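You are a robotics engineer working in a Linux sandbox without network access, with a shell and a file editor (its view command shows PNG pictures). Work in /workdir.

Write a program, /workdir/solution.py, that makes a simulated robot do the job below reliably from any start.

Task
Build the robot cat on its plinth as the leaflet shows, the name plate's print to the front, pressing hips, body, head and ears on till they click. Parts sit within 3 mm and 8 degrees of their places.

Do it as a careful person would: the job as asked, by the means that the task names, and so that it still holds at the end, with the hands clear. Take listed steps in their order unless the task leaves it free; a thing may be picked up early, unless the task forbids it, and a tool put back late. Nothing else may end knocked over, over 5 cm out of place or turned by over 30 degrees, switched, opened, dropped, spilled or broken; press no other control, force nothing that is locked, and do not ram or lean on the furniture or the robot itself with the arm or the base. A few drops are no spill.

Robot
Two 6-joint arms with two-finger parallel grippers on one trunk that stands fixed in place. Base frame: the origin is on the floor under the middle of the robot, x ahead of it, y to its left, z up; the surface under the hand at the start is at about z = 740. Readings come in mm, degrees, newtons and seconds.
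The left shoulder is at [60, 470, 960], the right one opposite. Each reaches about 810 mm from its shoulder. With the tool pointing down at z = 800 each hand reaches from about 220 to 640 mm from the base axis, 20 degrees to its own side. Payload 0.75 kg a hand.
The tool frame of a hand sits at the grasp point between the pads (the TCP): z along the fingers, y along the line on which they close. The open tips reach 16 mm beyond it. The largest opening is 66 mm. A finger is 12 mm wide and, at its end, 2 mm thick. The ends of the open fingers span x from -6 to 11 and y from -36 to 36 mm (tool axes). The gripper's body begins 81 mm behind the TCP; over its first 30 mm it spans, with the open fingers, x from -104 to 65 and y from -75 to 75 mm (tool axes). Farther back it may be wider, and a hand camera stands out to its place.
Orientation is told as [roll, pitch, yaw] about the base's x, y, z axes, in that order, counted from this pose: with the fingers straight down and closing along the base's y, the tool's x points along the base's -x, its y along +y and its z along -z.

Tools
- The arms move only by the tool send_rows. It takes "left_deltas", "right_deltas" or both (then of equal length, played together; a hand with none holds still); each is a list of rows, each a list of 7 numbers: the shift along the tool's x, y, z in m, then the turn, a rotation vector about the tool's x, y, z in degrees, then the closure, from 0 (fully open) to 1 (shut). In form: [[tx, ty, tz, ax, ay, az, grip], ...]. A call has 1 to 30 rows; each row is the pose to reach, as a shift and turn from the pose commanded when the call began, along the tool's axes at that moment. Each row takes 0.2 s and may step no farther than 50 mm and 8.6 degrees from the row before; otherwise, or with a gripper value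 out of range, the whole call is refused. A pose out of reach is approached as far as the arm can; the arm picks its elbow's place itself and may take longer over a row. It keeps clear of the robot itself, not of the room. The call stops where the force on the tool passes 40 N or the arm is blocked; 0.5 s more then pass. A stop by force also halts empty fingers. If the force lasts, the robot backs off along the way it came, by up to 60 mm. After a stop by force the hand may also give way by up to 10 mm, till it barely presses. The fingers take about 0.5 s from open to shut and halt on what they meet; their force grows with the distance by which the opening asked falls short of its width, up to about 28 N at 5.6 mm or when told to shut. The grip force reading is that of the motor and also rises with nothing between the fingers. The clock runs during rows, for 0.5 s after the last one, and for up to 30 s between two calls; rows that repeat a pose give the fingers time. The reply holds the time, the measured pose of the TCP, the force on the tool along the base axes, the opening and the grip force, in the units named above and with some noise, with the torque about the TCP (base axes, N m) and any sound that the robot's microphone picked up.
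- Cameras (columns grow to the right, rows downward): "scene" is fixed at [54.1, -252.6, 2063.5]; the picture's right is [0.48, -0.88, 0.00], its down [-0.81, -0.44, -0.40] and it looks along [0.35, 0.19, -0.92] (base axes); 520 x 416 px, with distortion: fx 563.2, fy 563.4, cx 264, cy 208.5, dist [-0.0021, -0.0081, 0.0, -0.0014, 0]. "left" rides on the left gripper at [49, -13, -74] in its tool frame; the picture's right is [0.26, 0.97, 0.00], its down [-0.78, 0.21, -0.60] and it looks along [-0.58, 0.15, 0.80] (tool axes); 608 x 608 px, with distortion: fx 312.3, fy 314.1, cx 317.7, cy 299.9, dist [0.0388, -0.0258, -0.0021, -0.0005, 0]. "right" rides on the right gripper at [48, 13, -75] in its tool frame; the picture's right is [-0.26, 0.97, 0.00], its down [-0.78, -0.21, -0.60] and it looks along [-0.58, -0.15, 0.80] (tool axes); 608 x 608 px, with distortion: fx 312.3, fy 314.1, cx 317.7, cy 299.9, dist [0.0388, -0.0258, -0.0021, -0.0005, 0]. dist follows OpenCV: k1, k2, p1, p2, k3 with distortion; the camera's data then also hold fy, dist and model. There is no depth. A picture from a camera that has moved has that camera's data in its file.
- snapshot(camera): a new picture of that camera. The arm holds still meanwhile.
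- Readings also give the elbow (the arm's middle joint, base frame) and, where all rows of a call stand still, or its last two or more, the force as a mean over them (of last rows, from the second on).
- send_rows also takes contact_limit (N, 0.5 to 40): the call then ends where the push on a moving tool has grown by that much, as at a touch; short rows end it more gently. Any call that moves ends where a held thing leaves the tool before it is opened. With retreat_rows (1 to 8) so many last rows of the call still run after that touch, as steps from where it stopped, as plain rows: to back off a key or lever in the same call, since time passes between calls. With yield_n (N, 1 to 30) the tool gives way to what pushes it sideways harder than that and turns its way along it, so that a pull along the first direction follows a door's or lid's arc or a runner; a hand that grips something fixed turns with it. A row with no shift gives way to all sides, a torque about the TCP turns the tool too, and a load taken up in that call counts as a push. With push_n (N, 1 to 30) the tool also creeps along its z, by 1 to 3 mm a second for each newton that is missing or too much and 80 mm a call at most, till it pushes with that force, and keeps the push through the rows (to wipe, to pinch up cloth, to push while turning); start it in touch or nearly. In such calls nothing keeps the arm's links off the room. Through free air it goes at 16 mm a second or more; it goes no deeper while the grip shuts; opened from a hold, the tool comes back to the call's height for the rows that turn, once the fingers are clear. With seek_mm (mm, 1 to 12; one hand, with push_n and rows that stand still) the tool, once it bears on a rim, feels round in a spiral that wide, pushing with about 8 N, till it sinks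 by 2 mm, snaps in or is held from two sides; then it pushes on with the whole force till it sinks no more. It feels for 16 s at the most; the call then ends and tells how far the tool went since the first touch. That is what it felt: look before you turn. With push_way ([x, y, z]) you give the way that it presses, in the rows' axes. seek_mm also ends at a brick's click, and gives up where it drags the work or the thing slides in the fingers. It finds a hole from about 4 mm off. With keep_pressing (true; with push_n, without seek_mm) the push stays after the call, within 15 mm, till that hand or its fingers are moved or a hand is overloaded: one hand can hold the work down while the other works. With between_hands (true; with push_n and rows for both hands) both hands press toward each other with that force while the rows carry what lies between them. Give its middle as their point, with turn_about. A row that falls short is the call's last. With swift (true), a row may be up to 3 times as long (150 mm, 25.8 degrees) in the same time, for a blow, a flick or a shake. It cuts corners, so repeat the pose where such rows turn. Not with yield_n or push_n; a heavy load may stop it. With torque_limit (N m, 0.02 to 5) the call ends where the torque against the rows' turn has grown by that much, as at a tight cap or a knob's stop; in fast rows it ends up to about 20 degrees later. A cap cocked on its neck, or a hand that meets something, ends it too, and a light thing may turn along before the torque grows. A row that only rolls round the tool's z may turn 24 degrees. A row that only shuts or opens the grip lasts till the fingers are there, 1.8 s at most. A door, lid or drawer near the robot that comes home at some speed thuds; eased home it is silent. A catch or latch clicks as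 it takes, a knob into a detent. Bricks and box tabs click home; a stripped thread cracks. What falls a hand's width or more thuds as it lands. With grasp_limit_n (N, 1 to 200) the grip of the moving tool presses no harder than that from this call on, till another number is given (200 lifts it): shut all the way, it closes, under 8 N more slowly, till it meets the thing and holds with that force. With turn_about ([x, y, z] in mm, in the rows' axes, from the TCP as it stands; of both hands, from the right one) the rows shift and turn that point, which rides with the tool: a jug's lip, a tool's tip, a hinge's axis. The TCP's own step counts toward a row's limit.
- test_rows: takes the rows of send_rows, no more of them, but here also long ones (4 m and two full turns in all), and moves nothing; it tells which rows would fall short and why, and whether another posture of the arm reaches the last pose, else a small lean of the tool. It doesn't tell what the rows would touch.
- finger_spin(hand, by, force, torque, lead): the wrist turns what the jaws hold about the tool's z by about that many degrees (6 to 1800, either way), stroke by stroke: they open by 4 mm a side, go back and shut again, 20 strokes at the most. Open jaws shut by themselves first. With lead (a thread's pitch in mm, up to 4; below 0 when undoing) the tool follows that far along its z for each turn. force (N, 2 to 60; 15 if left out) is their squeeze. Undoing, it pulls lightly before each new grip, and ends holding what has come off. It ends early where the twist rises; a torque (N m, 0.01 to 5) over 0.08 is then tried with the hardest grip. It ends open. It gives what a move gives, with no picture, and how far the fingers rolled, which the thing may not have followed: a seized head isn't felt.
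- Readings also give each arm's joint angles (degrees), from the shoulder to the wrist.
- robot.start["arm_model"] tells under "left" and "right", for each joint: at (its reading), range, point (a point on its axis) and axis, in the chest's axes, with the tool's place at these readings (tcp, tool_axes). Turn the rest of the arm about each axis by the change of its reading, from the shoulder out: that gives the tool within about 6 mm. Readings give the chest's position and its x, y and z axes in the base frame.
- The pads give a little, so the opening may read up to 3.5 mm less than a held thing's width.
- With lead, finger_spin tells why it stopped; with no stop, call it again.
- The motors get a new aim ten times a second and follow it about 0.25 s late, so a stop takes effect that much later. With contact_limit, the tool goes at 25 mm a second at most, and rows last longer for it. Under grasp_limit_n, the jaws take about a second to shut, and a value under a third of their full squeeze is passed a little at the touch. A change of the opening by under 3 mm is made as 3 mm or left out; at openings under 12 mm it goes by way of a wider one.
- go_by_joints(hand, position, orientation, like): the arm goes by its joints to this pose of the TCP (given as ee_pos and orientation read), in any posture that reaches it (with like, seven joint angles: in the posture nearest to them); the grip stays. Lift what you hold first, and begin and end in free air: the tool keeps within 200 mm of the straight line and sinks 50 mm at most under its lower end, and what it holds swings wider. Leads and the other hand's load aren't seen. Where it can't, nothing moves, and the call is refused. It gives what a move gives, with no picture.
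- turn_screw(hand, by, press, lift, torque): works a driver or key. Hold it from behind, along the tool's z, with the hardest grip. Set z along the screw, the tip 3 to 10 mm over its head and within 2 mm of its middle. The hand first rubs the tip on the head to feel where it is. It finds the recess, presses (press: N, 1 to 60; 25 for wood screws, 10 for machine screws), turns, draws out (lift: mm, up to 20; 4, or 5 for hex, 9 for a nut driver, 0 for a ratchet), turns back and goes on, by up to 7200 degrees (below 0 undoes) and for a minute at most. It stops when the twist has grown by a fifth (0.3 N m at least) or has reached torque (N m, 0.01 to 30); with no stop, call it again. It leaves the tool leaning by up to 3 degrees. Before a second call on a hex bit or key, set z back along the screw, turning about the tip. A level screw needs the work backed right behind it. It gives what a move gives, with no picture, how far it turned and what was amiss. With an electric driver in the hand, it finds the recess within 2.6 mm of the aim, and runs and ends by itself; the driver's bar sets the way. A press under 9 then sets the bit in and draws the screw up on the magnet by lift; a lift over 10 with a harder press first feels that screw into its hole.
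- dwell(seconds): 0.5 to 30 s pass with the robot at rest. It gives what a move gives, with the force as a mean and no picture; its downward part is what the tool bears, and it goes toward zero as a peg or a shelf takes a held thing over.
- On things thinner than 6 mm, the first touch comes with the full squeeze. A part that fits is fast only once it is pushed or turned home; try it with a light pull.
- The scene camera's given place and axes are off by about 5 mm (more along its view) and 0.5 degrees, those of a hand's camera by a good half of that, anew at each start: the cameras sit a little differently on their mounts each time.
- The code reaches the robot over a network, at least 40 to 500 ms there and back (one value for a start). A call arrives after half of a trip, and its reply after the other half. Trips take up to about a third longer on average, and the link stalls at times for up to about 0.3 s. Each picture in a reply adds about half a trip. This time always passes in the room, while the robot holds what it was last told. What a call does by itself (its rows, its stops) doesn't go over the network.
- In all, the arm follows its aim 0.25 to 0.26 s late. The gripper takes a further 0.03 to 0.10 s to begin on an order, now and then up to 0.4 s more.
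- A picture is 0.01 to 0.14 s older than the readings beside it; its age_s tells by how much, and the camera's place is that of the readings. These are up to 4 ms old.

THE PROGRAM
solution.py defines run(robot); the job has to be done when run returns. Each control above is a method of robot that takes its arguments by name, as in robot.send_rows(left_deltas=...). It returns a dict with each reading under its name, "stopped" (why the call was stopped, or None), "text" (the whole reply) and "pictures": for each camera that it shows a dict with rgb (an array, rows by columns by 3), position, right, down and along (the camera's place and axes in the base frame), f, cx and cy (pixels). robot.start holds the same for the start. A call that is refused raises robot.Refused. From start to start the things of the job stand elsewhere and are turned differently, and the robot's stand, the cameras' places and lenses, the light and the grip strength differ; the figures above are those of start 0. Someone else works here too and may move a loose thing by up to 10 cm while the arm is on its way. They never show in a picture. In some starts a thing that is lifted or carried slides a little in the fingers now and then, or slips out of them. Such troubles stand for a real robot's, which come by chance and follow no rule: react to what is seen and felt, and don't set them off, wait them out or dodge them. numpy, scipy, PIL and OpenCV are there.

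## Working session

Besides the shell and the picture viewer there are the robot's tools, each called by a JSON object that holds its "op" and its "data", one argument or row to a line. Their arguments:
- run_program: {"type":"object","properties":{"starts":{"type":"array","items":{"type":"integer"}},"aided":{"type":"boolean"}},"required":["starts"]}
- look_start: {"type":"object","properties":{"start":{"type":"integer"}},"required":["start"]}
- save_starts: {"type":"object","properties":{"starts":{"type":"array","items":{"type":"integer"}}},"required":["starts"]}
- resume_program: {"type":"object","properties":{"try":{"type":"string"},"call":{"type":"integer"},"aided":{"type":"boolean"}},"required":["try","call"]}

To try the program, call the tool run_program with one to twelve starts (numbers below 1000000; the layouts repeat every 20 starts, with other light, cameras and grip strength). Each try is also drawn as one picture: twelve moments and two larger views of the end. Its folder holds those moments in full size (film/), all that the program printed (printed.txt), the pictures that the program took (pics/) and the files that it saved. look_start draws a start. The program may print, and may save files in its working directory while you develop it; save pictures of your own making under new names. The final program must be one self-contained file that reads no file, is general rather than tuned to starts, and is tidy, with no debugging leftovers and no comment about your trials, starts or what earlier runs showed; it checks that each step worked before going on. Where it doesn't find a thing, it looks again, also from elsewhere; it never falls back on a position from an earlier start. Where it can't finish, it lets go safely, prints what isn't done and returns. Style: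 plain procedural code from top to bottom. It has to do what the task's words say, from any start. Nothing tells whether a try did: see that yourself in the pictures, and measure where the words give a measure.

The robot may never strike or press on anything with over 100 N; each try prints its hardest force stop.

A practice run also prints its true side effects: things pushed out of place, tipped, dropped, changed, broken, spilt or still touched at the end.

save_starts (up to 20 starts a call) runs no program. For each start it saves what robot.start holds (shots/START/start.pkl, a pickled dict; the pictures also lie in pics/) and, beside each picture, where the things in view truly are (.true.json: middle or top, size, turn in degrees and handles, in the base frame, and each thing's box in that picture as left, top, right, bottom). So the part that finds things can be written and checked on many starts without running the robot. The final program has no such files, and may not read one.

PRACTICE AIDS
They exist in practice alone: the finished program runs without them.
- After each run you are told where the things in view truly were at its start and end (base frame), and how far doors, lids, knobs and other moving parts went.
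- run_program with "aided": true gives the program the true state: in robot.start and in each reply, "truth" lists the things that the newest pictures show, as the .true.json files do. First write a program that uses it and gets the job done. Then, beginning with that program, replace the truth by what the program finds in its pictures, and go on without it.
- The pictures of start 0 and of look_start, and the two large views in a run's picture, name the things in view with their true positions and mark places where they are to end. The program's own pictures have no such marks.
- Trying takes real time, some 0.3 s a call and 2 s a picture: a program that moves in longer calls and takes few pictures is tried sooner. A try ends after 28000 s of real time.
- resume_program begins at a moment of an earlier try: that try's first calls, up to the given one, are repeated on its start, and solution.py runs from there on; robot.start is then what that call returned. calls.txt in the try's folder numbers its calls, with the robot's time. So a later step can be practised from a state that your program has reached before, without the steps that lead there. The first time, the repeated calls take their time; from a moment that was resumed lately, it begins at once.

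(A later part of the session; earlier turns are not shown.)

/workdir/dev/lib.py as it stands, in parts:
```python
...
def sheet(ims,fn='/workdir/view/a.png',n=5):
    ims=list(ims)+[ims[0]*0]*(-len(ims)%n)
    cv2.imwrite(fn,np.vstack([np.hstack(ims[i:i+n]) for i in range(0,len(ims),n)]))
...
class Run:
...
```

```bash
cd /workdir && cat src/l_build.py src/z_run.py dev/build.py dev/drop.py dev/rec.py dev/ed.py dev/lib.py dev/pics.py dev/t.py
```

```text
# ---------------------------------------------------------------- putting parts on

def see_stack(job, view, kind, seat):
    """Fits the plinth with all that is on it to a view, most closely what bears this kind of part.

    Returns the seat's pose as this view has it.
    """
    plinth = job["plinth"]
    expected = plinth["pose"] @ seat
    free = {"stack": freedom(expected[:3, 3], (1.8, 1.8, 0.5, 0.2, 0.2, 1.0))}
    items = [dict(item_of(part), free=free, weight=1.0 if part["kind"] == BEARER[kind] else 0.25) for part in stack_of(job)]
    items += [item_of(part) for part in neighbours(job, None, plinth["pose"][:3, 3], 300.0) if part["seat"] is None]
    result = fit([view], items, 14)
    support, count = result["support"].sum(), result["count"].sum()
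    change = step_to(expected, result["poses"][0] @ seat)
    DEBUG("stack", change, round(support / max(count, 1), 2), count, "pic", view["id"])
    if support < 0.45 * count:
        if count > 60:
            raise RuntimeError("the plinth is not where it was")
        return expected
    move_stack(job, motion(change * [1, 1, 0, 0, 0, 1], expected[:3, 3]) @ plinth["pose"])
    return result["poses"][0] @ seat


def engage(job, carry, seat):
    """Brings the held part onto the tip of its peg, and returns the tool pose at which it will be home."""
    arm = carry["arm"]
    kind = arm["part"]["kind"]
    for offset in ((0, 0), (0, 0), (1.5, 0), (-1.5, 0), (0, 1.5), (0, -1.5)):
        view = take_view(job, arm["hand"])
        check_hold(job, carry, view)
        home = shift(*offset, 0) @ see_stack(job, view, kind, seat) @ inverse(arm["hold"])
        settle(job, arm, shift(0, 0, HOVER[kind] - 2) @ home, 2.5)
        miss = settle(job, arm, shift(0, 0, DEPTH[kind] + 3.5) @ home, 0.8)
        DEBUG("above", step_to(shift(0, 0, DEPTH[kind] + 3.5) @ home, tool_of(arm)))
        for force in (1.0, 3.0) if miss < 2.5 else ():
            move(job, arm, shift(0, 0, DEPTH[kind] - 7) @ home, 2.5, -force * UP)
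            x, y, z = step_to(shift(0, 0, DEPTH[kind]) @ home, tool_of(arm))[:3]
            DEBUG("tried", step_to(shift(0, 0, DEPTH[kind]) @ home, tool_of(arm)))
            if np.hypot(x, y) > 4.5:
                break
            if z < -4.5:
                return home
        move(job, arm, shift(0, 0, HOVER[kind]) @ home)
    raise RuntimeError(f"the {kind} does not find its peg")


def lower(job, arm, home):
    """Slides the engaged part down its peg, as far as a light push takes it."""
    left = 6.5 if arm["part"]["kind"] in CLICKS else 1.5
    for force in (1, 5, 10):
        x, y, z = step_to(home, tool_of(arm))[:3]
        if force > 1 and z < left:
            break
        move(job, arm, shift(x, y, min(z - 2, 0)) @ home, np.clip(z / 5, 0.8, 5), -force * UP)
        DEBUG("pushed", force, step_to(home, tool_of(arm)), job["clicked"])


def press(job, arm, home):
    """Presses the part down harder and harder till it clicks, or the fingers slide on it."""
    for force in (12, 15, 18, 20, 22, 24, 26, 28, 30, 32, 34):
        if job["clicked"] or tool_of(arm)[2, 3] < home[2, 3] - 6:
            break
        try:
            bear_down(job, arm, force)
        except RuntimeError as trouble:
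            print("While pressing,", trouble)
        DEBUG("pressed", force, step_to(home, tool_of(arm)), job["clicked"])


def sits(job, part, at, views):
    """Whether the views show a part at its seat."""
    pose, share, count = fit_part(job, part, at, views, (0.6, 0.6, 3, 1, 1, 2), 16)
    off = step_to(at, pose)
    DEBUG("SITS", part["kind"], off, round(share, 2), count, "pic", views[0]["id"], TRUE(job, part, inverse(job["plinth"]["pose"]) @ at))
    return (share > 0.5 and count > 10 and np.hypot(*off[:2]) < 2.5 and abs(off[2]) < 2.2
            and np.linalg.norm(off[3:5 if part["kind"] == "leg" else 6]) < 5)


def put_on(job, part, seat):
    """Takes a part to its seat, presses it home and checks it."""
    kind, plinth = part["kind"], job["plinth"]
    carry = take(job, part, alike(part, plinth["pose"] @ seat), HOVER[kind] + 3)
    arm, seat = carry["arm"], inverse(plinth["pose"]) @ carry["end"]
    travel(job, arm, shift(0, 0, HOVER[kind]) @ carry["end"] @ inverse(arm["hold"]))
    MARK(job, "hover " + kind)
    job["clicked"] = False
    home = engage(job, carry, seat)
    arm["aloft"] = False
    try:
        lower(job, arm, home)
        if kind in CLICKS:
            press(job, arm, home)
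    finally:
        if kind in CLICKS and job["clicked"]:
            part["seat"] = seat
    let_go(job, arm)
    part["pose"] = plinth["pose"] @ seat
    if kind in CLICKS and part["seat"] is None:
        raise RuntimeError(f"the {kind} has not clicked")
    view = take_view(job, arm["hand"])
    if not sits(job, part, see_stack(job, view, kind, seat), [view]) and kind not in CLICKS:
        views = [view for side in (-1, 1) for view in look_at(job, middle_of(part), plinth["pose"][:3, :3] @ [side, -1, 1], 170)]
        if not sits(job, part, plinth["pose"] @ seat, views):
            raise RuntimeError(f"the {kind} does not sit in its place")
    part.update(seat=seat, pose=plinth["pose"] @ seat)


def add_part(job, kind, seat):
    """Puts on the loose part of a kind that lies most to the seat's side, unless one is on the plinth already."""
    loose = [part for part in job["parts"] if part["kind"] == kind and part["seat"] is None and part["pose"] is not None]
    if not loose:
        raise RuntimeError(f"the {kind} is not found")
    places = np.array([apply(inverse(job["plinth"]["pose"]), middle_of(part)) for part in loose])
    on_plinth = (np.abs(places[:, :2]) < 75).all(1)
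    put_on(job, loose[np.argmax(np.sign(seat[0, 3]) * places[:, 0] + 1000 * on_plinth)], seat)


# ---------------------------------------------------------------- the job

MOST_SETBACKS = 7


def new_job(robot):
    kinds = ["plinth"] + [kind for kind, _ in STEPS]
    parts = [dict(kind=kind, model=model, pose=None, seat=np.eye(4) if kind == "plinth" else None, alarms=0,
                  tries=np.zeros(2 * len(HOLDS[kind]))) for kind, model in MODELS.items() for _ in range(kinds.count(kind))]
    return dict(robot=robot, arms={hand: new_arm(robot.start, hand) for hand in HANDS}, parts=parts, plinth=parts[0],
                scene=camera_reading(robot.start["pictures"]["scene"]), reserved=[], clicked=False, surveyed=False, setbacks=0)


def steps_left(job):
    return STEPS[len(stack_of(job)) - 1:]


def build(job):
    if len(stack_of(job)) == 1:
        place_plinth(job)
    for kind, seat in steps_left(job):
        MARK(job, "next " + kind)
        add_part(job, kind, seat)
        job["setbacks"] = 0


def check_cat(job):
    """Looks the finished cat over from three sides, and returns the parts that are not seen in their places."""
    pose = job["plinth"]["pose"]
    views = [view for side in ([-1, 0.3, 0.6], [0, -1, 0.5], [1, 0.3, 0.6])
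             for view in look_at(job, apply(pose, 125 * UP), pose[:3, :3] @ side, 260)]
    return [part["kind"] for part in stack_of(job) if not sits(job, part, part["pose"], views)]


def run(robot):
    job, doubtful = new_job(robot), []
    while job["setbacks"] < MOST_SETBACKS:
        try:
            free_hands(job)
            take_stock(job)
            MARK(job, "stock")
            build(job)
            doubtful = check_cat(job)
            break
        except (RuntimeError, robot.Refused) as trouble:
            print("Setback:", trouble)
            MARK(job, "SETBACK " + str(trouble))
            job.update(setbacks=job["setbacks"] + 1, reserved=[])
    try:
        free_hands(job)
        for arm in job["arms"].values():
            park(job, arm)
    except (RuntimeError, robot.Refused) as trouble:
        print("The hands are not clear:", trouble)
    if steps_left(job):
        print("Not put on:", ", ".join(kind for kind, _ in steps_left(job)))
    elif doubtful:
        print("Put on, but not seen in place at the end:", ", ".join(doubtful))
    else:
        print("The cat is built.")
import glob,sys,re
s=''.join(open(f).read() for f in sorted(glob.glob('/workdir/src/*.py')))
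if len(sys.argv)>1 and sys.argv[1]=='final':
    s=re.sub(r'^ *(DEBUG|MARK)\(.*\n','',s,flags=re.M).rstrip()+'\n'
else:
    s+=open('/workdir/dev/rec.py').read()+''.join(open(f).read() for f in sys.argv[1:])+'\nrun=_wrap(run)\n'
    s+='_run=run\ndef run(robot): _run(robot)\n'
compile(s,'solution.py','exec');open('/workdir/solution.py','w').write(s);print(s.count('\n'),'lines')

# deliberate drops, to practise the recovery
_D={'rng':None,'n':0}
_send2=send
def send(job,arm,commands):
    if _D['rng'] is None: _D['rng']=np.random.default_rng(int(abs(job['scene'][0,3])*1000+arm['q'][0]*100))
    g=_D['rng']
    if arm['aloft'] and len(commands)>4 and job['setbacks']==0 and _D['n']<4:
        far=np.linalg.norm(step_to(tool_at(arm,arm['command']),tool_at(arm,commands[-1]))[:3])
        if far>30 and g.random()<0.013*len(commands):
            _D['n']+=1;k=g.integers(0,len(commands));DEBUG('DROP',arm['part']['kind'],k,len(commands),(tool_at(arm,commands[k])@arm['hold'])[:3,3])
            _send2(job,arm,commands[:k]);arm['grip']=max(0,1-(arm['gap']+12)/66);_send2(job,arm,commands[k:]);arm['grip']=1.0
            return _send2(job,arm,commands[-1:]*4)
    _send2(job,arm,commands)
MOST_SETBACKS=4
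# ---- dev recording
import pickle as _pk, time as _tm, traceback as _tb, copy as _cp
np.set_printoptions(precision=2,suppress=True,linewidth=220)
_OUT=open('out.txt','w');_LOG=[];_S={'t':0,'job':None,'pic':0,'calls':0,'truth':None}
def DEBUG(*a): print('%6.1f'%_S['t'],*a,file=_OUT,flush=True)
def _strip(r):
    r=dict(r);r['pictures']={k:{a:b for a,b in v.items() if a!='rgb'} for k,v in r.get('pictures',{}).items()};return r
def _state(job):
    P=job['parts'];ix=lambda p:None if p is None else [i for i,o in enumerate(P) if o is p][0]
    return _cp.deepcopy(dict({k:v for k,v in job.items() if k not in('robot','arms','parts','plinth','views')},parts=[{k:v for k,v in p.items() if k!='model'} for p in P],arms={h:dict(a,part=ix(a['part'])) for h,a in job['arms'].items()}))
def _restore(robot,st):
    job=_cp.deepcopy(st);job['robot']=robot
    for p in job['parts']: p['model']=MODELS[p['kind']]
    job['plinth']=job['parts'][0]
    for a in job['arms'].values(): a['part']=None if a['part'] is None else job['parts'][a['part']]
    return job
class _Rec:
    def __init__(s,r): s.r=r;s.start=r.start;s.Refused=r.Refused;_LOG.append(('start',{},_strip(r.start)))
    def __getattr__(s,n):
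        def f(**k):
            r=getattr(s.r,n)(**k);_S['calls']+=1;_LOG.append((n,k,_strip(r)));_S['t']=r.get('time_s',_S['t'])
            if r.get('truth'): _S['truth']=r['truth']
            x=[l for l in r['text'].split('\n') if l and not l.startswith(('stops so','left_','right_','chest','time','right joints','left joints'))]
            if n!='snapshot' and (x or r['stopped']): DEBUG('   !',n,r['stopped'],x if not r['stopped'] else [l for l in x if r['stopped'] not in l])
            return r
        return f
_take_view=take_view
def take_view(job,name):
    v=_take_view(job,name);v['id']=_S['pic'];_LOG.append(('view',dict(id=_S['pic'],name=name,t=_S['t']),_state(job)));_S['pic']+=1;return v
_send=send
def send(job,arm,commands):
    q0=arm['q']
    try: _send(job,arm,commands)
    finally: _LOG.append(('sent',dict(hand=arm['hand'],q0=q0,q=arm['q'],cmd=arm['command'],t=_S['t'],errors=arm['errors'].copy(),held=arm['part'] and arm['part']['kind']),None))
def MARK(job,tag):
    _LOG.append(('mark',dict(tag=tag,call=_S['calls'],t=_S['t']),_state(job)));DEBUG('== MARK',tag,'call',_S['calls'],'pic',_S['pic'],'cpu',round(_tm.process_time()));_pk.dump(_LOG,open('log.pkl','wb'))
def _wrap(fn):
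    def run(robot):
        try: fn(_Rec(robot))
        except Exception: DEBUG(_tb.format_exc());print(_tb.format_exc()[-400:])
        finally: DEBUG('cpu',_tm.process_time());_pk.dump(_LOG,open('log.pkl','wb'));_OUT.close()
    return run
_NAMES={'plinth':'weighted plinth','boot':'robot boot','leg':'ribbed leg','arm':'robot arm','tail':'cat tail','collar':'bell collar','plate':'name plate','hips':'hip block','body':'robot body','head':'cat head','ear':'cat ear'}
def TRUE(job,part,seat):
    T=_S['truth'] or [];c=[t for t in T if t['name']==_NAMES[part['kind']]];p=[t for t in T if 'plinth' in t['name']]
    if not c or not p: return None
    t=min(c,key=lambda t:np.linalg.norm(t['centre']-part['pose'][:3,3]));p=p[0]
    xy=apply(inverse(shift(*p['centre'][:2],740)@turn(2,p['yaw'])@seat),[*t['centre'][:2],t['foot_top_z'][0]])-[0,dict(hips=15,tail=3.5,collar=-4).get(part['kind'],0),0]
    return 'TRUE %s yaw %.0f tilt %s plinth %s %s'%(xy,wrap(t['yaw']-p['yaw']-heading(seat[:,0])),t['tilt'],p['centre'][:2],p['yaw'])
def sub(f,a,b):
    f='/workdir/src/'+f if '/' not in f else f
    s=open(f).read();assert s.count(a)==1,(f,a,s.count(a));open(f,'w').write(s.replace(a,b))
def put(f,name,text):
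    """replace top-level function"""
    import re
    f='/workdir/src/'+f if '/' not in f else f
    s=open(f).read();i=s.index('def '+name+'(');m=re.search(r'\n\n\n|\n*\Z',s[i:]);j=i+m.start()
    open(f,'w').write(s[:i]+text.strip('\n')+s[j:] if text.strip() else s[:i]+s[j+3:])
import glob,pickle,json,time,sys,os
for f in sorted(glob.glob('/workdir/src/*.py')): exec(compile(open(f).read(),f,'exec'))
np.set_printoptions(precision=2,suppress=True,linewidth=200)
KIND={'weighted plinth':'plinth','robot boot':'boot','ribbed leg':'leg','robot arm':'arm','cat tail':'tail','bell collar':'collar','name plate':'plate','hip block':'hips','robot body':'body','cat head':'head','cat ear':'ear'}
CY=dict(hips=15,tail=3.5,collar=-4)
def true_pose(t):
    return shift(t['centre'][0],t['centre'][1],t['foot_top_z'][0])@turn(2,t['yaw'])@shift(0,-CY.get(KIND[t['name']],0),0)
def true_parts(s):
    T=json.load(open(glob.glob(f'/workdir/shots/{s%20}/pics/*scene*.true.json')[0]))['things']
    return sorted([dict(kind=KIND[t['name']],model=MODELS[KIND[t['name']]],pose=true_pose(t),seat=np.eye(4) if 'plinth' in t['name'] else None) for t in T if t['name'] in KIND],key=lambda p:list(MODELS).index(p['kind']))
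def overlay(view,camera,items,poses,zoom=None,size=600,pad=15,step=2.5):
    e=visible_edges(view,camera,items,poses,step)
    px=project(view,apply(inverse(camera),e['points']))
    H,W=view['image'].shape[:2]
    lo,span=np.zeros(2),max(H,W)
    if zoom is not None and np.isin(e['item'],zoom).any():
        q=px[np.isin(e['item'],zoom)];span=(q.max(0)-q.min(0)).max()+2*pad;lo=(q.max(0)+q.min(0))/2-span/2
    s=size/span
    src=np.clip(view['image'],0,255).astype(np.uint8)[:,:,::-1].copy();src[~view['clear'],0]=np.minimum(src[~view['clear'],0].astype(int)+50,255)
    im=cv2.warpAffine(src,np.array([[s,0,-lo[0]*s],[0,s,-lo[1]*s]]),(size,size),flags=cv2.INTER_CUBIC)
    for p,c in zip((px-lo)*s,e['colour']): cv2.circle(im,(int(p[0]*8),int(p[1]*8)),8 if s>1.5 else 3,(255,255,0) if c else (255,0,255),-1,cv2.LINE_AA,3)
    return im if view['name']=='scene' else im[::-1,::-1].copy()
def sheet(ims,fn='/workdir/view/a.png',n=5):
    ims=list(ims)+[ims[0]*0]*(-len(ims)%n)
    cv2.imwrite(fn,np.vstack([np.hstack(ims[i:i+n]) for i in range(0,len(ims),n)]))
def start_of(s): return pickle.load(open(f'/workdir/shots/{s}/start.pkl','rb'))
def DEBUG(*a): pass
def compare(parts,truth):
    out=[]
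    for t in truth:
        c=[p for p in parts if p['kind']==t['kind'] and p['pose'] is not None and np.linalg.norm(p['pose'][:2,3]-t['pose'][:2,3])<45]
        out.append(step_to(t['pose'],c[0]['pose'])[[0,1,5]] if c else np.full(3,np.nan))
    out=np.array(out);return out
class Still:
    def __init__(s,d): s.start=d
    def snapshot(s,camera): return s.start
import copy as _cp
def MARK(*a): pass
def restore(st,robot=None):
    job=_cp.deepcopy(st);job['robot']=robot
    for p in job['parts']: p['model']=MODELS[p['kind']]
    job['plinth']=job['parts'][0]
    for a in job['arms'].values(): a['part']=None if a['part'] is None else job['parts'][a['part']]
    return job
class Run:
    def __init__(s,name):
        s.dir=glob.glob('/workdir/runs/'+name)[0];s.log=pickle.load(open(s.dir+'/log.pkl','rb'));s.start=int(s.dir.split('start')[-1].split('_')[0])
        s.views=[(s.log[i-1][2],e[1],e[2]) for i,e in enumerate(s.log) if e[0]=='view']
        s.files=sorted(glob.glob(s.dir+'/pics/*.png'),key=lambda f:int(os.path.basename(f).split('_')[0]));s.files=[f for f in s.files if not os.path.basename(f).startswith('000_')]
        s.marks=[(e[1],e[2]) for e in s.log if e[0]=='mark']
    def view(s,k,job=None):
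        r,m,st=s.views[k];n=m['name'];assert n in s.files[k],(n,s.files[k])
        r=dict(r,pictures={n:dict(r['pictures'][n],rgb=cv2.imread(s.files[k])[:,:,::-1].copy())})
        if job is None: job=restore(st)
        else:
            for h in HANDS: job['arms'][h].update(q=st['arms'][h]['q'],gap=st['arms'][h]['gap'])
        job['robot']=Still(r);v=_take_view(job,n);v['id']=k;v['truth']=r.get('truth');return job,v
_take_view=take_view
class Ideal:
    """kinematic stand-in"""
    Refused=KeyError
    def __init__(s,d): s.start=d;s.T={h:tool_reading(d,h) for h in HANDS};s.t=0;s.gap={h:66. for h in HANDS}
    def rep(s):
        r=dict(text='',stopped=None)
        for h in HANDS:
            T=s.T[h]@turn(1,180);r[h+'_ee_pos']=T[:3,3];r[h+'_orientation']=np.degrees([np.arctan2(T[2,1],T[2,2]),-np.arcsin(T[2,0]),np.arctan2(T[1,0],T[0,0])]);r[h+'_finger_gap']=s.gap[h];r[h+'_joint angles']=np.insert(joints_for(h,s.T[h]),2,0)
        return r
    def go_by_joints(s,hand,position,orientation,like): s.T[hand]=tool_reading({hand+'_ee_pos':position,hand+'_orientation':orientation},hand);return s.rep()
    def send_rows(s,**k):
        for h in HANDS:
            if h+'_deltas' in k:
                R=np.array(k[h+'_deltas']);s.t+=.2*len(R)+.8;s.T[h]=s.T[h]@motion(R[-1,:6]*[1e3,1e3,1e3,1,1,1],np.zeros(3));s.gap[h]=66*(1-R[-1,6])
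        return s.rep()
    def snapshot(s,camera): return s.start
def pic(R,k,kind=None,size=480,pad=25,edges=True):
    job,v=R.view(k);P=[p for p in job['parts'] if p['pose'] is not None]
    z=None
    if kind: z=[min((i for i,p in enumerate(P) if p['kind']==kind),key=lambda i:np.linalg.norm(P[i]['pose'][:3,3]-v['pose'][:3,3]))]
    if not edges: v['image']=(255*(v['image']/255.)**.6).astype(np.uint8)
    im=overlay(v,v['pose'],[item_of(p,1,[1]*6) for p in P],[p['pose'] for p in P],z,size,pad,4 if edges else 25);cv2.putText(im,str(k),(3,14),0,0.5,(0,255,255),1);return im
exec(open('/workdir/dev/lib.py').read())
ims=[];size=480
for a in sys.argv[1:]:
    if a.startswith('size='): size=int(a[5:]);continue
    if 'start' in a: R=Run(a);continue
    k,*kind=a.rstrip('!').split(':');ims.append(pic(R,int(k),kind[0] if kind else None,size,edges=not a.endswith('!')))
sheet(ims,n=min(len(ims),1920//size))
# planning feasibility with an ideal robot and no vision
exec(open('/workdir/dev/lib.py').read())
def see_held(*a): return True
def see_lying(*a): pass
def watch(*a): pass
def take_view(job,n): return dict(name=n,tool=tool_of(job['arms'][n]) if n!='scene' else None)
def sits(*a): return True
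def see_stack(job,v,k,seat): return job['plinth']['pose']@seat
def press(job,*a): job['clicked']=True
STIFFNESS*=1000
_sg=set_gap
W=[0]
def set_gap(job,arm,gap):
    _sg(job,arm,gap or W[0])
_gp=grasp_part
def grasp_part(job,part,c): W[0]=c['width'];_gp(job,part,c)
LAG[:]=0;LAG_SPREAD[:]=0
out=[]
def DEBUG(*a):
    if a[0]=='TAKE': out.append('%s %s%d/%d%s'%(a[1][:3],a[2][0].upper(),*a[4],'' if a[6] else '*'))
    if a[0]=='PULL': out.append('PULL-%s'%(a[1]))
    if a[0]=='STROKE': out.append('S')
def setup(s):
    R=Ideal(start_of(s));job=new_job(R)
    for p,t in zip(job['parts'],true_parts(s)): p['pose']=t['pose']
    return R,job
if __name__=='__main__':
  for s in [int(a) for a in sys.argv[1:]] or range(20):
    R,job=setup(s);t0=time.time();out.clear()
    try:
        out.append(''.join(v['name'][0] for spot in SWEEP for v in look_at(job,np.r_[spot,TABLE],UP,290)))
        build(job);check_cat(job)
        out.append(''.join(v['name'][0] for spot in SWEEP for v in look_at(job,np.r_[spot,TABLE],UP,290)))
        for arm in job['arms'].values(): park(job,arm)
    except RuntimeError as e: out.append('FAIL '+str(e))
    print(s,round(time.time()-t0),round(R.t),' '.join(o for o in out if len(sys.argv)>1 or '/' not in o or '*' in o),flush=True)
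```

```bash
cd /workdir && ls runs | tail -12; for d in runs/012*; do echo "=== $d"; grep -E "SETBACK|DROP|Traceback|Error" $d/out.txt | cut -c1-170; done
```

```text
011_start48
011_start7
012_start21
012_start49
012_start50
012_start51
012_start53
012_start54
012_start55
012_start56
012_start57
012_start7
=== runs/012_start21
 101.8 DROP ear 8 11 [312.87 192.49 789.7 ]
 107.2 == MARK SETBACK the ear has slipped out of the fingers call 53 pic 21 cpu 14
 550.2 DROP body 10 15 [348.03  60.37 892.44]
 556.4 == MARK SETBACK the body has slipped out of the fingers call 356 pic 99 cpu 32
 643.5 == MARK SETBACK the body is not where it was call 401 pic 114 cpu 49
 646.0 == MARK SETBACK the left arm finds no free way call 403 pic 114 cpu 50
 647.0 == MARK SETBACK the left arm finds no free way call 404 pic 114 cpu 50
=== runs/012_start49
 277.9 DROP boot 0 12 [466.53 274.3  791.77]
 284.0 == MARK SETBACK the boot has slipped out of the fingers call 146 pic 44 cpu 20
 396.4 DROP boot 2 5 [397.27 -25.04 823.39]
 402.8 == MARK SETBACK the boot is not seen in the fingers call 213 pic 64 cpu 24
 410.0 == MARK SETBACK the right arm was stopped short call 216 pic 64 cpu 25
 414.6 == MARK SETBACK the right arm was stopped short call 219 pic 64 cpu 25
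 419.6 == MARK SETBACK the right arm was stopped short call 222 pic 64 cpu 26
=== runs/012_start50
  97.7 == MARK SETBACK the plate has been moved call 46 pic 20 cpu 15
 565.8 DROP arm 3 16 [520.39 340.02 815.55]
 572.1 == MARK SETBACK the arm has slipped out of the fingers call 367 pic 103 cpu 35
=== runs/012_start51
 120.1 DROP ear 1 5 [385.12  53.42 778.99]
 124.4 == MARK SETBACK the ear has slipped out of the fingers call 54 pic 21 cpu 15
 260.9 == MARK SETBACK the plinth is not where it was call 132 pic 45 cpu 21
 579.2 DROP tail 2 16 [ 543.01 -361.    818.46]
 586.2 == MARK SETBACK the tail has slipped out of the fingers call 333 pic 97 cpu 32
 716.3 == MARK SETBACK the tail cannot be grasped where it lies call 409 pic 122 cpu 53
 768.3 == MARK SETBACK the tail cannot be grasped where it lies call 435 pic 132 cpu 62
 820.5 == MARK SETBACK the tail cannot be grasped where it lies call 459 pic 142 cpu 71
=== runs/012_start53
 462.4 DROP leg 0 11 [464.07 261.63 793.27]
 468.6 == MARK SETBACK the leg has slipped out of the fingers call 223 pic 69 cpu 29
 601.1 == MARK SETBACK the hips is not found call 289 pic 89 cpu 37
 652.4 == MARK SETBACK the hips is not found call 315 pic 99 cpu 39
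 705.5 == MARK SETBACK the hips is not found call 340 pic 109 cpu 41
 872.3 DROP body 2 15 [525.03 168.62 837.27]
 880.5 == MARK SETBACK the body has slipped out of the fingers call 425 pic 132 cpu 45
1162.8 DROP head 15 17 [396.84   2.43 945.99]
1171.3 == MARK SETBACK the head is not seen in the fingers call 571 pic 172 cpu 67
1174.4 == MARK SETBACK the right arm finds no free way call 572 pic 172 cpu 68
1176.4 == MARK SETBACK the right arm finds no free way call 573 pic 172 cpu 69
1178.5 == MARK SETBACK the right arm finds no free way call 574 pic 172 cpu 70
=== runs/012_start54
 145.3 DROP leg 2 5 [ 475.09 -154.95  791.31]
 149.1 == MARK SETBACK the leg has slipped out of the fingers call 82 pic 29 cpu 18
 301.0 == MARK SETBACK the plinth is not where it was call 179 pic 58 cpu 25
 426.6 DROP boot 10 12 [386.88  18.84 850.62]
 432.5 == MARK SETBACK the boot has slipped out of the fingers call 263 pic 82 cpu 30
 620.1 == MARK SETBACK the leg is not where it was call 368 pic 114 cpu 46
 912.9 DROP collar 0 15 [ 569.79 -338.41  791.46]
 918.8 == MARK SETBACK the collar has slipped out of the fingers call 566 pic 164 cpu 57
1003.2 DROP head 0 5 [ 672.35 -298.32  771.9 ]
1006.7 == MARK SETBACK the head has slipped out of the fingers call 625 pic 181 cpu 61
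=== runs/012_start55
 114.1 == MARK SETBACK the plate has been moved call 61 pic 24 cpu 16
 232.6 == MARK SETBACK the plinth is not where it was call 131 pic 47 cpu 24
 661.8 DROP collar 8 19 [ 566.68 -169.33  912.17]
 668.7 == MARK SETBACK the collar has slipped out of the fingers call 433 pic 120 cpu 40
 750.4 DROP head 1 5 [ 668.8  -236.98  794.68]
 754.1 == MARK SETBACK the head has slipped out of the fingers call 492 pic 137 cpu 44
 844.1 DROP ear 1 15 [527.53 191.36 839.51]
 850.2 == MARK SETBACK the ear has slipped out of the fingers call 554 pic 155 cpu 50
 971.5 DROP ear 1 16 [ 463.97 -333.4   836.27]
 977.8 == MARK SETBACK the ear has slipped out of the fingers call 635 pic 178 cpu 59
=== runs/012_start56
 362.4 DROP leg 1 5 [ 666.92 -256.7   787.75]
 367.1 == MARK SETBACK the leg has slipped out of the fingers call 183 pic 53 cpu 22
 491.6 DROP hips 9 13 [391.85  -0.29 891.93]
 498.8 == MARK SETBACK the hips has slipped out of the fingers call 246 pic 71 cpu 27
 552.7 == MARK SETBACK the hips is not found call 272 pic 81 cpu 29
 601.5 == MARK SETBACK the hips is not found call 296 pic 91 cpu 32
 656.2 == MARK SETBACK the hips is not found call 321 pic 101 cpu 34
=== runs/012_start57
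 150.6 Traceback (most recent call last):
TypeError: 'NoneType' object is not subscriptable
=== runs/012_start7
 298.9 DROP boot 4 5 [ 470.17 -406.2   808.38]
 302.8 == MARK SETBACK the boot has slipped out of the fingers call 194 pic 57 cpu 23
 582.2 DROP arm 10 12 [401.99 -42.58 933.58]
 587.9 == MARK SETBACK the arm has slipped out of the fingers call 386 pic 108 cpu 34
 646.4 == MARK SETBACK the arm cannot be grasped where it lies call 419 pic 122 cpu 40
 687.7 == MARK SETBACK the arm is not found call 444 pic 132 cpu 43
 779.6 == MARK SETBACK the arm cannot be grasped where it lies call 494 pic 151 cpu 51
```

```bash
cd /workdir && head -60 runs/012_start57/out.txt | cut -c1-200
```

```text
  10.3   cand plinth [542.19 -61.23 740.  ] -113 [  0.9    0.94 143.     0.89]
  10.3   cand head [ 636.38 -265.09  740.  ] -121 [ 0.89  0.88 85.    0.82]
  10.3   cand head [ 593.24 -281.53  740.  ] -157 [ 0.33  0.32 85.    0.1 ]
  10.3   cand head [738.05  53.52 740.  ] -93 [ 0.17  0.55 88.    0.01]
  10.3   cand hips [642.81 130.61 740.  ] -89 [ 0.72  0.83 89.    0.59]
  10.3   cand boot [369.28 -53.04 740.  ] -122 [ 0.89  1.   34.    0.84]
  10.3   cand boot [ 456.14 -237.01  740.  ] -110 [ 0.83  1.   30.    0.79]
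  10.3   cand boot [ 456.14 -237.01  740.  ] -110 [ 0.83  1.   30.    0.79]
  10.3   cand collar [ 636.78 -397.28  740.  ] -100 [ 0.9   0.96 28.    0.76]
  10.3   cand plate [524.97 177.59 740.  ] -62 [ 0.84  0.95 44.    0.8 ]
  10.3   cand plate [723.24  77.89 740.  ] 87 [-0.04  0.85 33.    0.  ]
  10.3   cand arm [ 565.69 -279.4   740.  ] 83 [ 0.88  0.96 28.    0.79]
  10.3   cand arm [469.93  99.23 740.  ] 121 [ 0.87  1.   28.    0.84]
  10.3   cand arm [ 466.74 -324.56  740.  ] -160 [ 0.52  0.65 23.    0.29]
  10.3   cand arm [ 565.69 -279.4   740.  ] 83 [ 0.88  0.96 28.    0.79]
  10.3   cand arm [ 466.74 -324.56  740.  ] -160 [ 0.52  0.65 23.    0.29]
  10.3   cand arm [735.31  65.54 740.  ] -94 [ 0.48  0.59 29.    0.26]
  10.3   cand tail [ 466.12 -321.83  740.  ] -80 [ 0.77  0.88 26.    0.64]
  10.3   cand tail [360.19 129.79 740.  ] 57 [ 0.74  0.57 28.    0.37]
  10.3   cand tail [ 542.67 -356.18  740.  ] 178 [ 0.48  0.59 32.    0.13]
  10.3   cand ear [ 540.67 -357.71  740.  ] -115 [ 0.71  0.89 27.    0.52]
  10.3   cand ear [359.88 127.89 740.  ] -97 [ 0.7   0.77 31.    0.6 ]
  10.3   cand ear [734.32  64.04 740.  ] -97 [ 0.52  0.69 32.    0.13]
  10.3   cand ear [ 540.67 -357.71  740.  ] -115 [ 0.71  0.89 27.    0.52]
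  10.3   cand ear [734.32  64.04 740.  ] -97 [ 0.52  0.69 32.    0.13]
  10.3   cand ear [732.52 345.34 740.  ] 45 [ 0.32  0.71 21.    0.15]
  52.4 fingers [ 1.64  0.54  2.77  0.11  0.   -0.45] 0.741106719367589
  52.4 colours [  1.42   0.82  -0.96  -2.35  -0.83   3.13 -11.62  11.6   -0.09]
  88.9 fingers [-4.98 -0.38  4.49 -0.08 -0.2   0.06] 0.8410041841004184
  88.9 colours [  0.07   0.15  -0.21  -1.14  -0.47   4.03 -17.54   5.99  -0.56]
  88.9 adjust [0.92 0.9  0.9  0.94 0.88 0.93 0.89 0.53 0.58 0.71 0.85 0.9  0.64 0.72 0.5  0.88]
  88.9 adjust [0.92 0.9  0.9  0.94 0.88 0.92 0.89 0.53 0.58 0.71 0.84 0.89 0.65 0.72 0.49 0.89]
  88.9   cand plinth [509.36 -73.09 740.  ] 2 [   0.67    0.1  1511.      0.07]
  88.9   cand head [ 650.41 -272.95  740.  ] -121 [  0.77   0.86 766.     0.84]
  88.9   cand head [ 601.85 -300.33  740.  ] 180 [  0.29   0.26 657.     0.07]
  88.9   cand head [470.01 109.06 740.  ] 64 [  0.01   0.08 665.     0.  ]
  88.9   cand hips [656.23 122.09 740.  ] -89 [  0.72   0.87 830.     0.67]
  88.9   cand boot [383.95 -59.78 740.  ] -122 [  0.86   0.96 392.     0.9 ]
  88.9   cand boot [ 470.17 -243.62  740.  ] -110 [  0.77   0.97 338.     0.88]
  88.9   cand boot [ 470.17 -243.62  740.  ] -110 [  0.77   0.97 338.     0.88]
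  88.9   cand collar [ 651.31 -403.11  740.  ] -99 [  0.84   0.85 323.     0.77]
  88.9   cand plate [537.6  168.48 740.  ] -63 [  0.73   0.89 425.     0.78]
  88.9   cand arm [483.53  90.81 740.  ] 118 [  0.77   0.97 399.     0.85]
  88.9   cand arm [ 579.01 -286.58  740.  ] -92 [  0.76   0.96 370.     0.85]
  88.9   cand arm [ 481.39 -330.08  740.  ] 8 [  0.33   0.32 353.     0.11]
  88.9   cand arm [483.53  90.81 740.  ] 118 [  0.77   0.97 399.     0.85]
  88.9   cand arm [ 481.39 -330.08  740.  ] 8 [  0.33   0.32 353.     0.11]
  88.9   cand arm [751.92  52.75 740.  ] 97 [  0.29   0.37 292.     0.13]
  88.9   cand tail [ 480.32 -327.71  740.  ] -79 [  0.76   0.9  372.     0.77]
  88.9   cand tail [374.84 118.99 740.  ] -87 [  0.49   0.3  225.     0.14]
  88.9   cand tail [ 555.23 -365.47  740.  ] 57 [  0.39   0.29 366.     0.1 ]
  88.9   cand ear [ 555.2  -363.58  740.  ] -123 [  0.8    0.83 383.     0.75]
  88.9   cand ear [375.62 119.23 740.  ] -96 [  0.76   0.94 154.     0.81]
  88.9   cand ear [746.72  50.7  740.  ] -10 [  0.12   0.33 225.     0.  ]
  88.9   cand ear [ 555.2  -363.58  740.  ] -123 [  0.8    0.83 383.     0.75]
  88.9   cand ear [746.72  50.7  740.  ] -10 [  0.12   0.33 225.     0.  ]
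  88.9   cand ear [736.24 346.3  740.  ] -161 [  0.02   0.45 103.     0.  ]
  88.9   cand body [754.44 140.19 740.  ] 97 [  0.91   0.14 590.     0.13]
  88.9   cand body [762.14  -8.26 740.  ] -3 [  0.78   0.24 611.     0.18]
  88.9   cand body [625.3  223.51 740.  ] -99 [  0.73   0.85 865.     0.76]
```

```bash
cd /workdir && grep -nE "hips" runs/012_start53/out.txt | cut -c1-170 | head -40; echo; for s in 51 54 55; do grep -B4 -A3 "SETBACK the plinth is not where" runs/012_start$s/out.txt | cut -c1-170; echo; done; ls runs/012_start53
```

```text
5:   9.0   cand hips [602.93 145.87 740.  ] -109 [ 0.17  0.46 67.    0.03]
37:  91.3   cand hips [626.62 164.94 740.  ] -85 [  0.11   0.8  718.     0.08]
94: 155.0   cand hips [626.68 164.87 740.  ] -86 [  0.42   0.83 437.     0.39]
95: 155.0 inspect hips 3 [  0.83 437.    89.15]
118: 230.6 watch hips [-0.35] (np.float64(0.6410256410256411), np.float64(39.0))
195: 520.0   confirm hips [-0.02 -0.18  0.    0.    0.    0.13] [  0.77 493.     0.06]
204: 520.0   cand hips [626.66 164.71 740.  ] -85 [  0.16   0.78 494.     0.06]
238: 601.1 == MARK next hips call 289 pic 89 cpu 36
239: 601.1 == MARK SETBACK the hips is not found call 289 pic 89 cpu 37
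249: 652.4   cand hips [626.51 164.89 740.  ] -85 [  0.17   0.75 497.     0.08]
251: 652.4 == MARK next hips call 315 pic 99 cpu 39
252: 652.4 == MARK SETBACK the hips is not found call 315 pic 99 cpu 39
262: 705.5   cand hips [626.54 165.05 740.  ] -85 [  0.36   0.76 410.     0.22]
264: 705.5 == MARK next hips call 340 pic 109 cpu 41
265: 705.5 == MARK SETBACK the hips is not found call 340 pic 109 cpu 41
275: 760.4   cand hips [626.75 164.92 740.  ] -86 [  0.43   0.79 435.     0.38]
276: 760.4 inspect hips 3 [  0.79 435.    74.6 ]
278: 760.4 == MARK next hips call 364 pic 119 cpu 43
279: 760.4 TAKE hips left 24.0 [20, 20] 4.4 True
280: 775.9 lying hips [0.09 0.25 0.32] 0.79 359.0 pic 120
283: 785.0 held hips [-1.14 -0.22  0.31 -0.28 -0.38 -0.36] [  0.82 324.    23.  ]  pic 121
284: 790.0 == MARK hover hips call 376 pic 122 cpu 43
285: 790.0 held hips [ 0.05 -0.05 -0.05  0.21  0.09 -0.1 ] [  0.85 322.    23.  ]  pic 122
295: 808.6 SITS hips [-0.    0.15  0.1   0.18 -0.07 -0.21] 0.83 390.0 pic 123 TRUE [-0.4  -0.    0.01] yaw -0 tilt 0 plinth [385.0, -4.0] -91.0

 252.1 at grasp [-0.39  0.4   2.66  0.27 -0.29  0.27]
 253.6 shut [ 0.01  0.2   2.19  0.24 -0.37  0.24] gap 10.5 of 11.0
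 256.1 slid [ 12.35 -13.62  -2.92  -0.99  -0.64  -0.62] 9.6
 260.9 lying plinth [ 2.71  2.69 -9.55] 0.27 403.0 pic 44
 260.9 == MARK SETBACK the plinth is not where it was call 132 pic 45 cpu 21
 308.3   confirm plinth [ 2.55  3.03  0.    0.    0.   -8.97] [   0.38 1060.      0.34]
 308.3   cand plinth [522.04 -53.35 740.  ] -101 [   0.82    0.82 1020.      0.75]
 308.3   confirm head [ 0.42 -0.22  0.    0.    0.    0.01] [  0.91 433.     0.89]

 292.1 at grasp [ 0.22  0.71  1.72  0.26 -0.17  0.04]
 293.6 shut [ 0.12  1.01  1.41  0.27 -0.17  0.04] gap 10.6 of 11.0
 296.0 slid [  7.68 -10.22  -2.57  -0.88  -0.34  -0.33] 8.6
 301.0 lying plinth [  3.4    1.56 -10.36] 0.12 412.0 pic 57
 301.0 == MARK SETBACK the plinth is not where it was call 179 pic 58 cpu 25
 349.3   confirm plinth [  5.91   2.31   0.     0.     0.   -13.53] [  0.32 982.     0.28]
 349.3   cand plinth [502.99 -46.52 740.  ] -112 [  0.81   0.81 998.     0.71]
 349.3   confirm head [0.79 0.51 0.   0.   0.   0.19] [  0.87 327.     0.84]

 224.4 at grasp [ 0.69  1.21 -0.35  0.03  0.3   0.05]
 225.7 shut [-0.03  1.11 -1.85  0.19  0.16  0.34] gap 10.4 of 11.0
 228.1 slid [  9.11 -14.66  -3.47  -0.98   0.    -0.29] 9.4
 232.6 lying plinth [ 3.25  3.39 -8.64] 0.21 440.0 pic 46
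 232.6 == MARK SETBACK the plinth is not where it was call 131 pic 47 cpu 24
 276.8   confirm plinth [  3.91   3.38   0.     0.     0.   -10.25] [   0.36 1134.      0.32]
 276.8   cand plinth [512.41 -52.87 740.  ] -101 [   0.84    0.88 1118.      0.81]
 276.8   confirm head [-0.06 -0.1   0.    0.    0.   -0.06] [  0.88 366.     0.87]

calls.txt
film
film.png
log.pkl
out.txt
pics
printed.txt
solution.py
```

```bash
cd /workdir && python dev/pics.py 012_start53 0! 4! 5! 120! && cat > /tmp/a.py <<'E'
exec(open('/workdir/dev/lib.py').read())
R=Run('012_start53')
sheet([cv2.resize(cv2.imread(R.files[k]),(480,480)) for k in (0,4,5,120,10,12,13,14)],n=4)
E
python /tmp/a.py
```

```text
Traceback (most recent call last):
  File "/workdir/dev/pics.py", line 6, in <module>
    k,*kind=a.rstrip('!').split(':');ims.append(pic(R,int(k),kind[0] if kind else None,size,edges=not a.endswith('!')))
                                                ~~~^^^^^^^^^^^^^^^^^^^^^^^^^^^^^^^^^^^^^^^^^^^^^^^^^^^^^^^^^^^^^^^^^^^
  File "<string>", line 80, in pic
  File "<string>", line 12, in overlay
  File "/workdir/src/e_vision.py", line 81, in visible_edges
    e = {key: np.concatenate([f[key] for f in found]) for key in found[0]}
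                                                                 ~~~~~^^^
IndexError: list index out of range
python3.13: can't open file '/tmp/a.py': [Errno 2] No such file or directory
```

View /workdir/view/a.png

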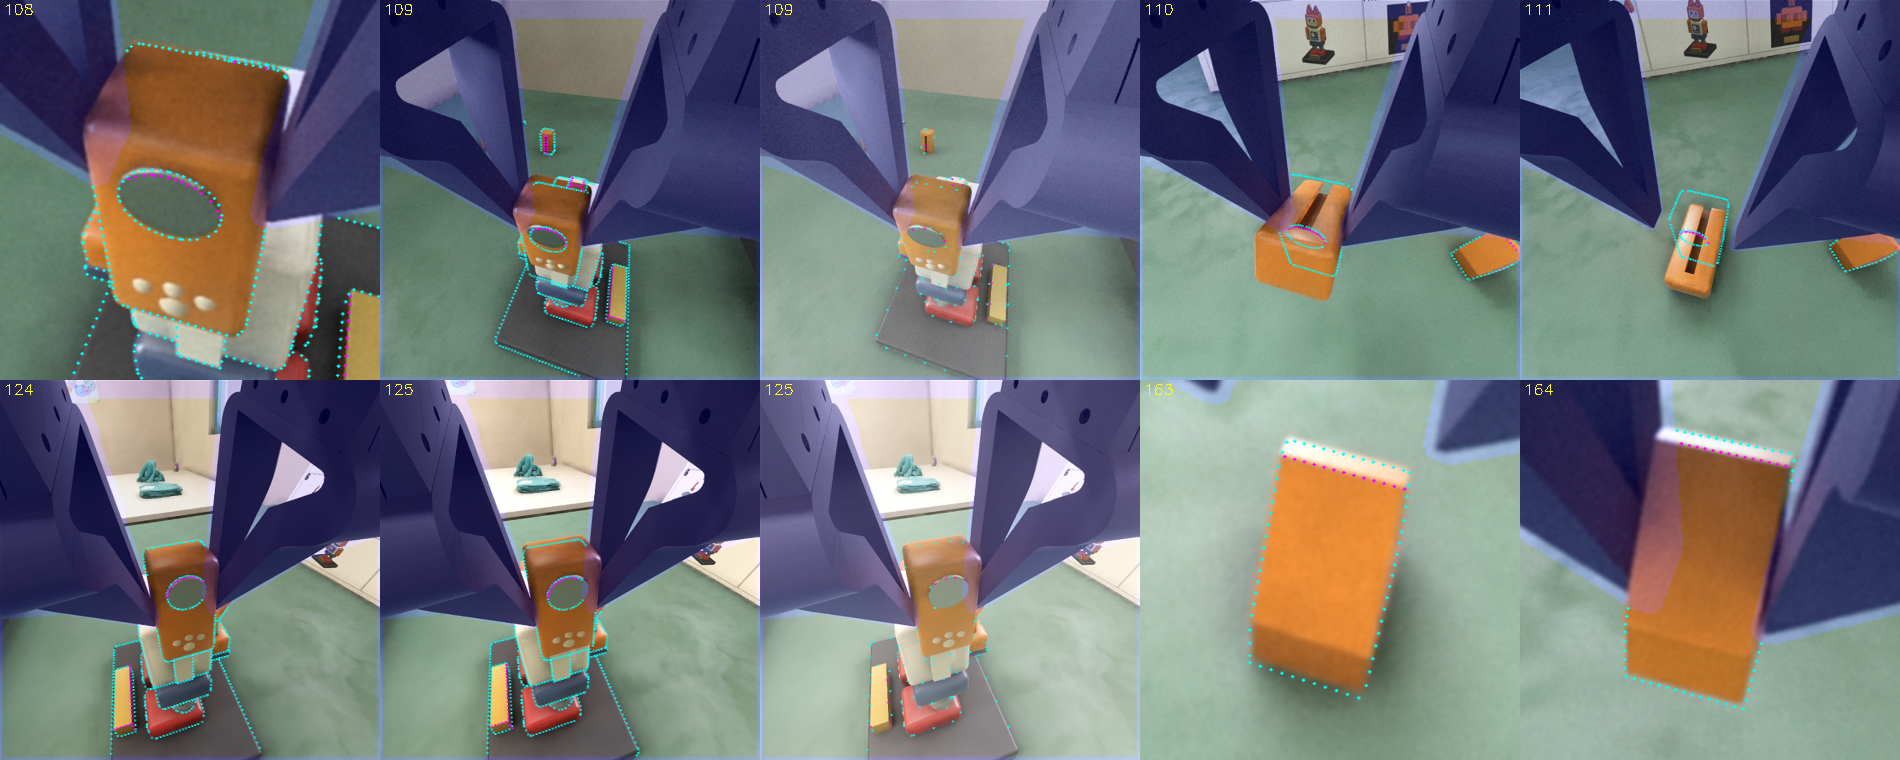

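```bash
cd /workdir && cat > dev/raw.py <<'E'
exec(open('/workdir/dev/lib.py').read())
ims=[];size=380
for a in sys.argv[1:]:
    if a.startswith('size='): size=int(a[5:]);continue
    if 'start' in a: R=Run(a);continue
    im=cv2.resize(cv2.imread(R.files[int(a)]),(size,size),interpolation=cv2.INTER_AREA)
    if 'scene' not in R.files[int(a)]: im=im[::-1,::-1].copy()
    cv2.putText(im,a,(3,14),0,0.5,(0,255,255),1);ims.append(im)
sheet(ims,n=min(len(ims),1920//size))
E
python dev/raw.py 012_start53 0 4 5 120 12
```

```text
(no output)
```

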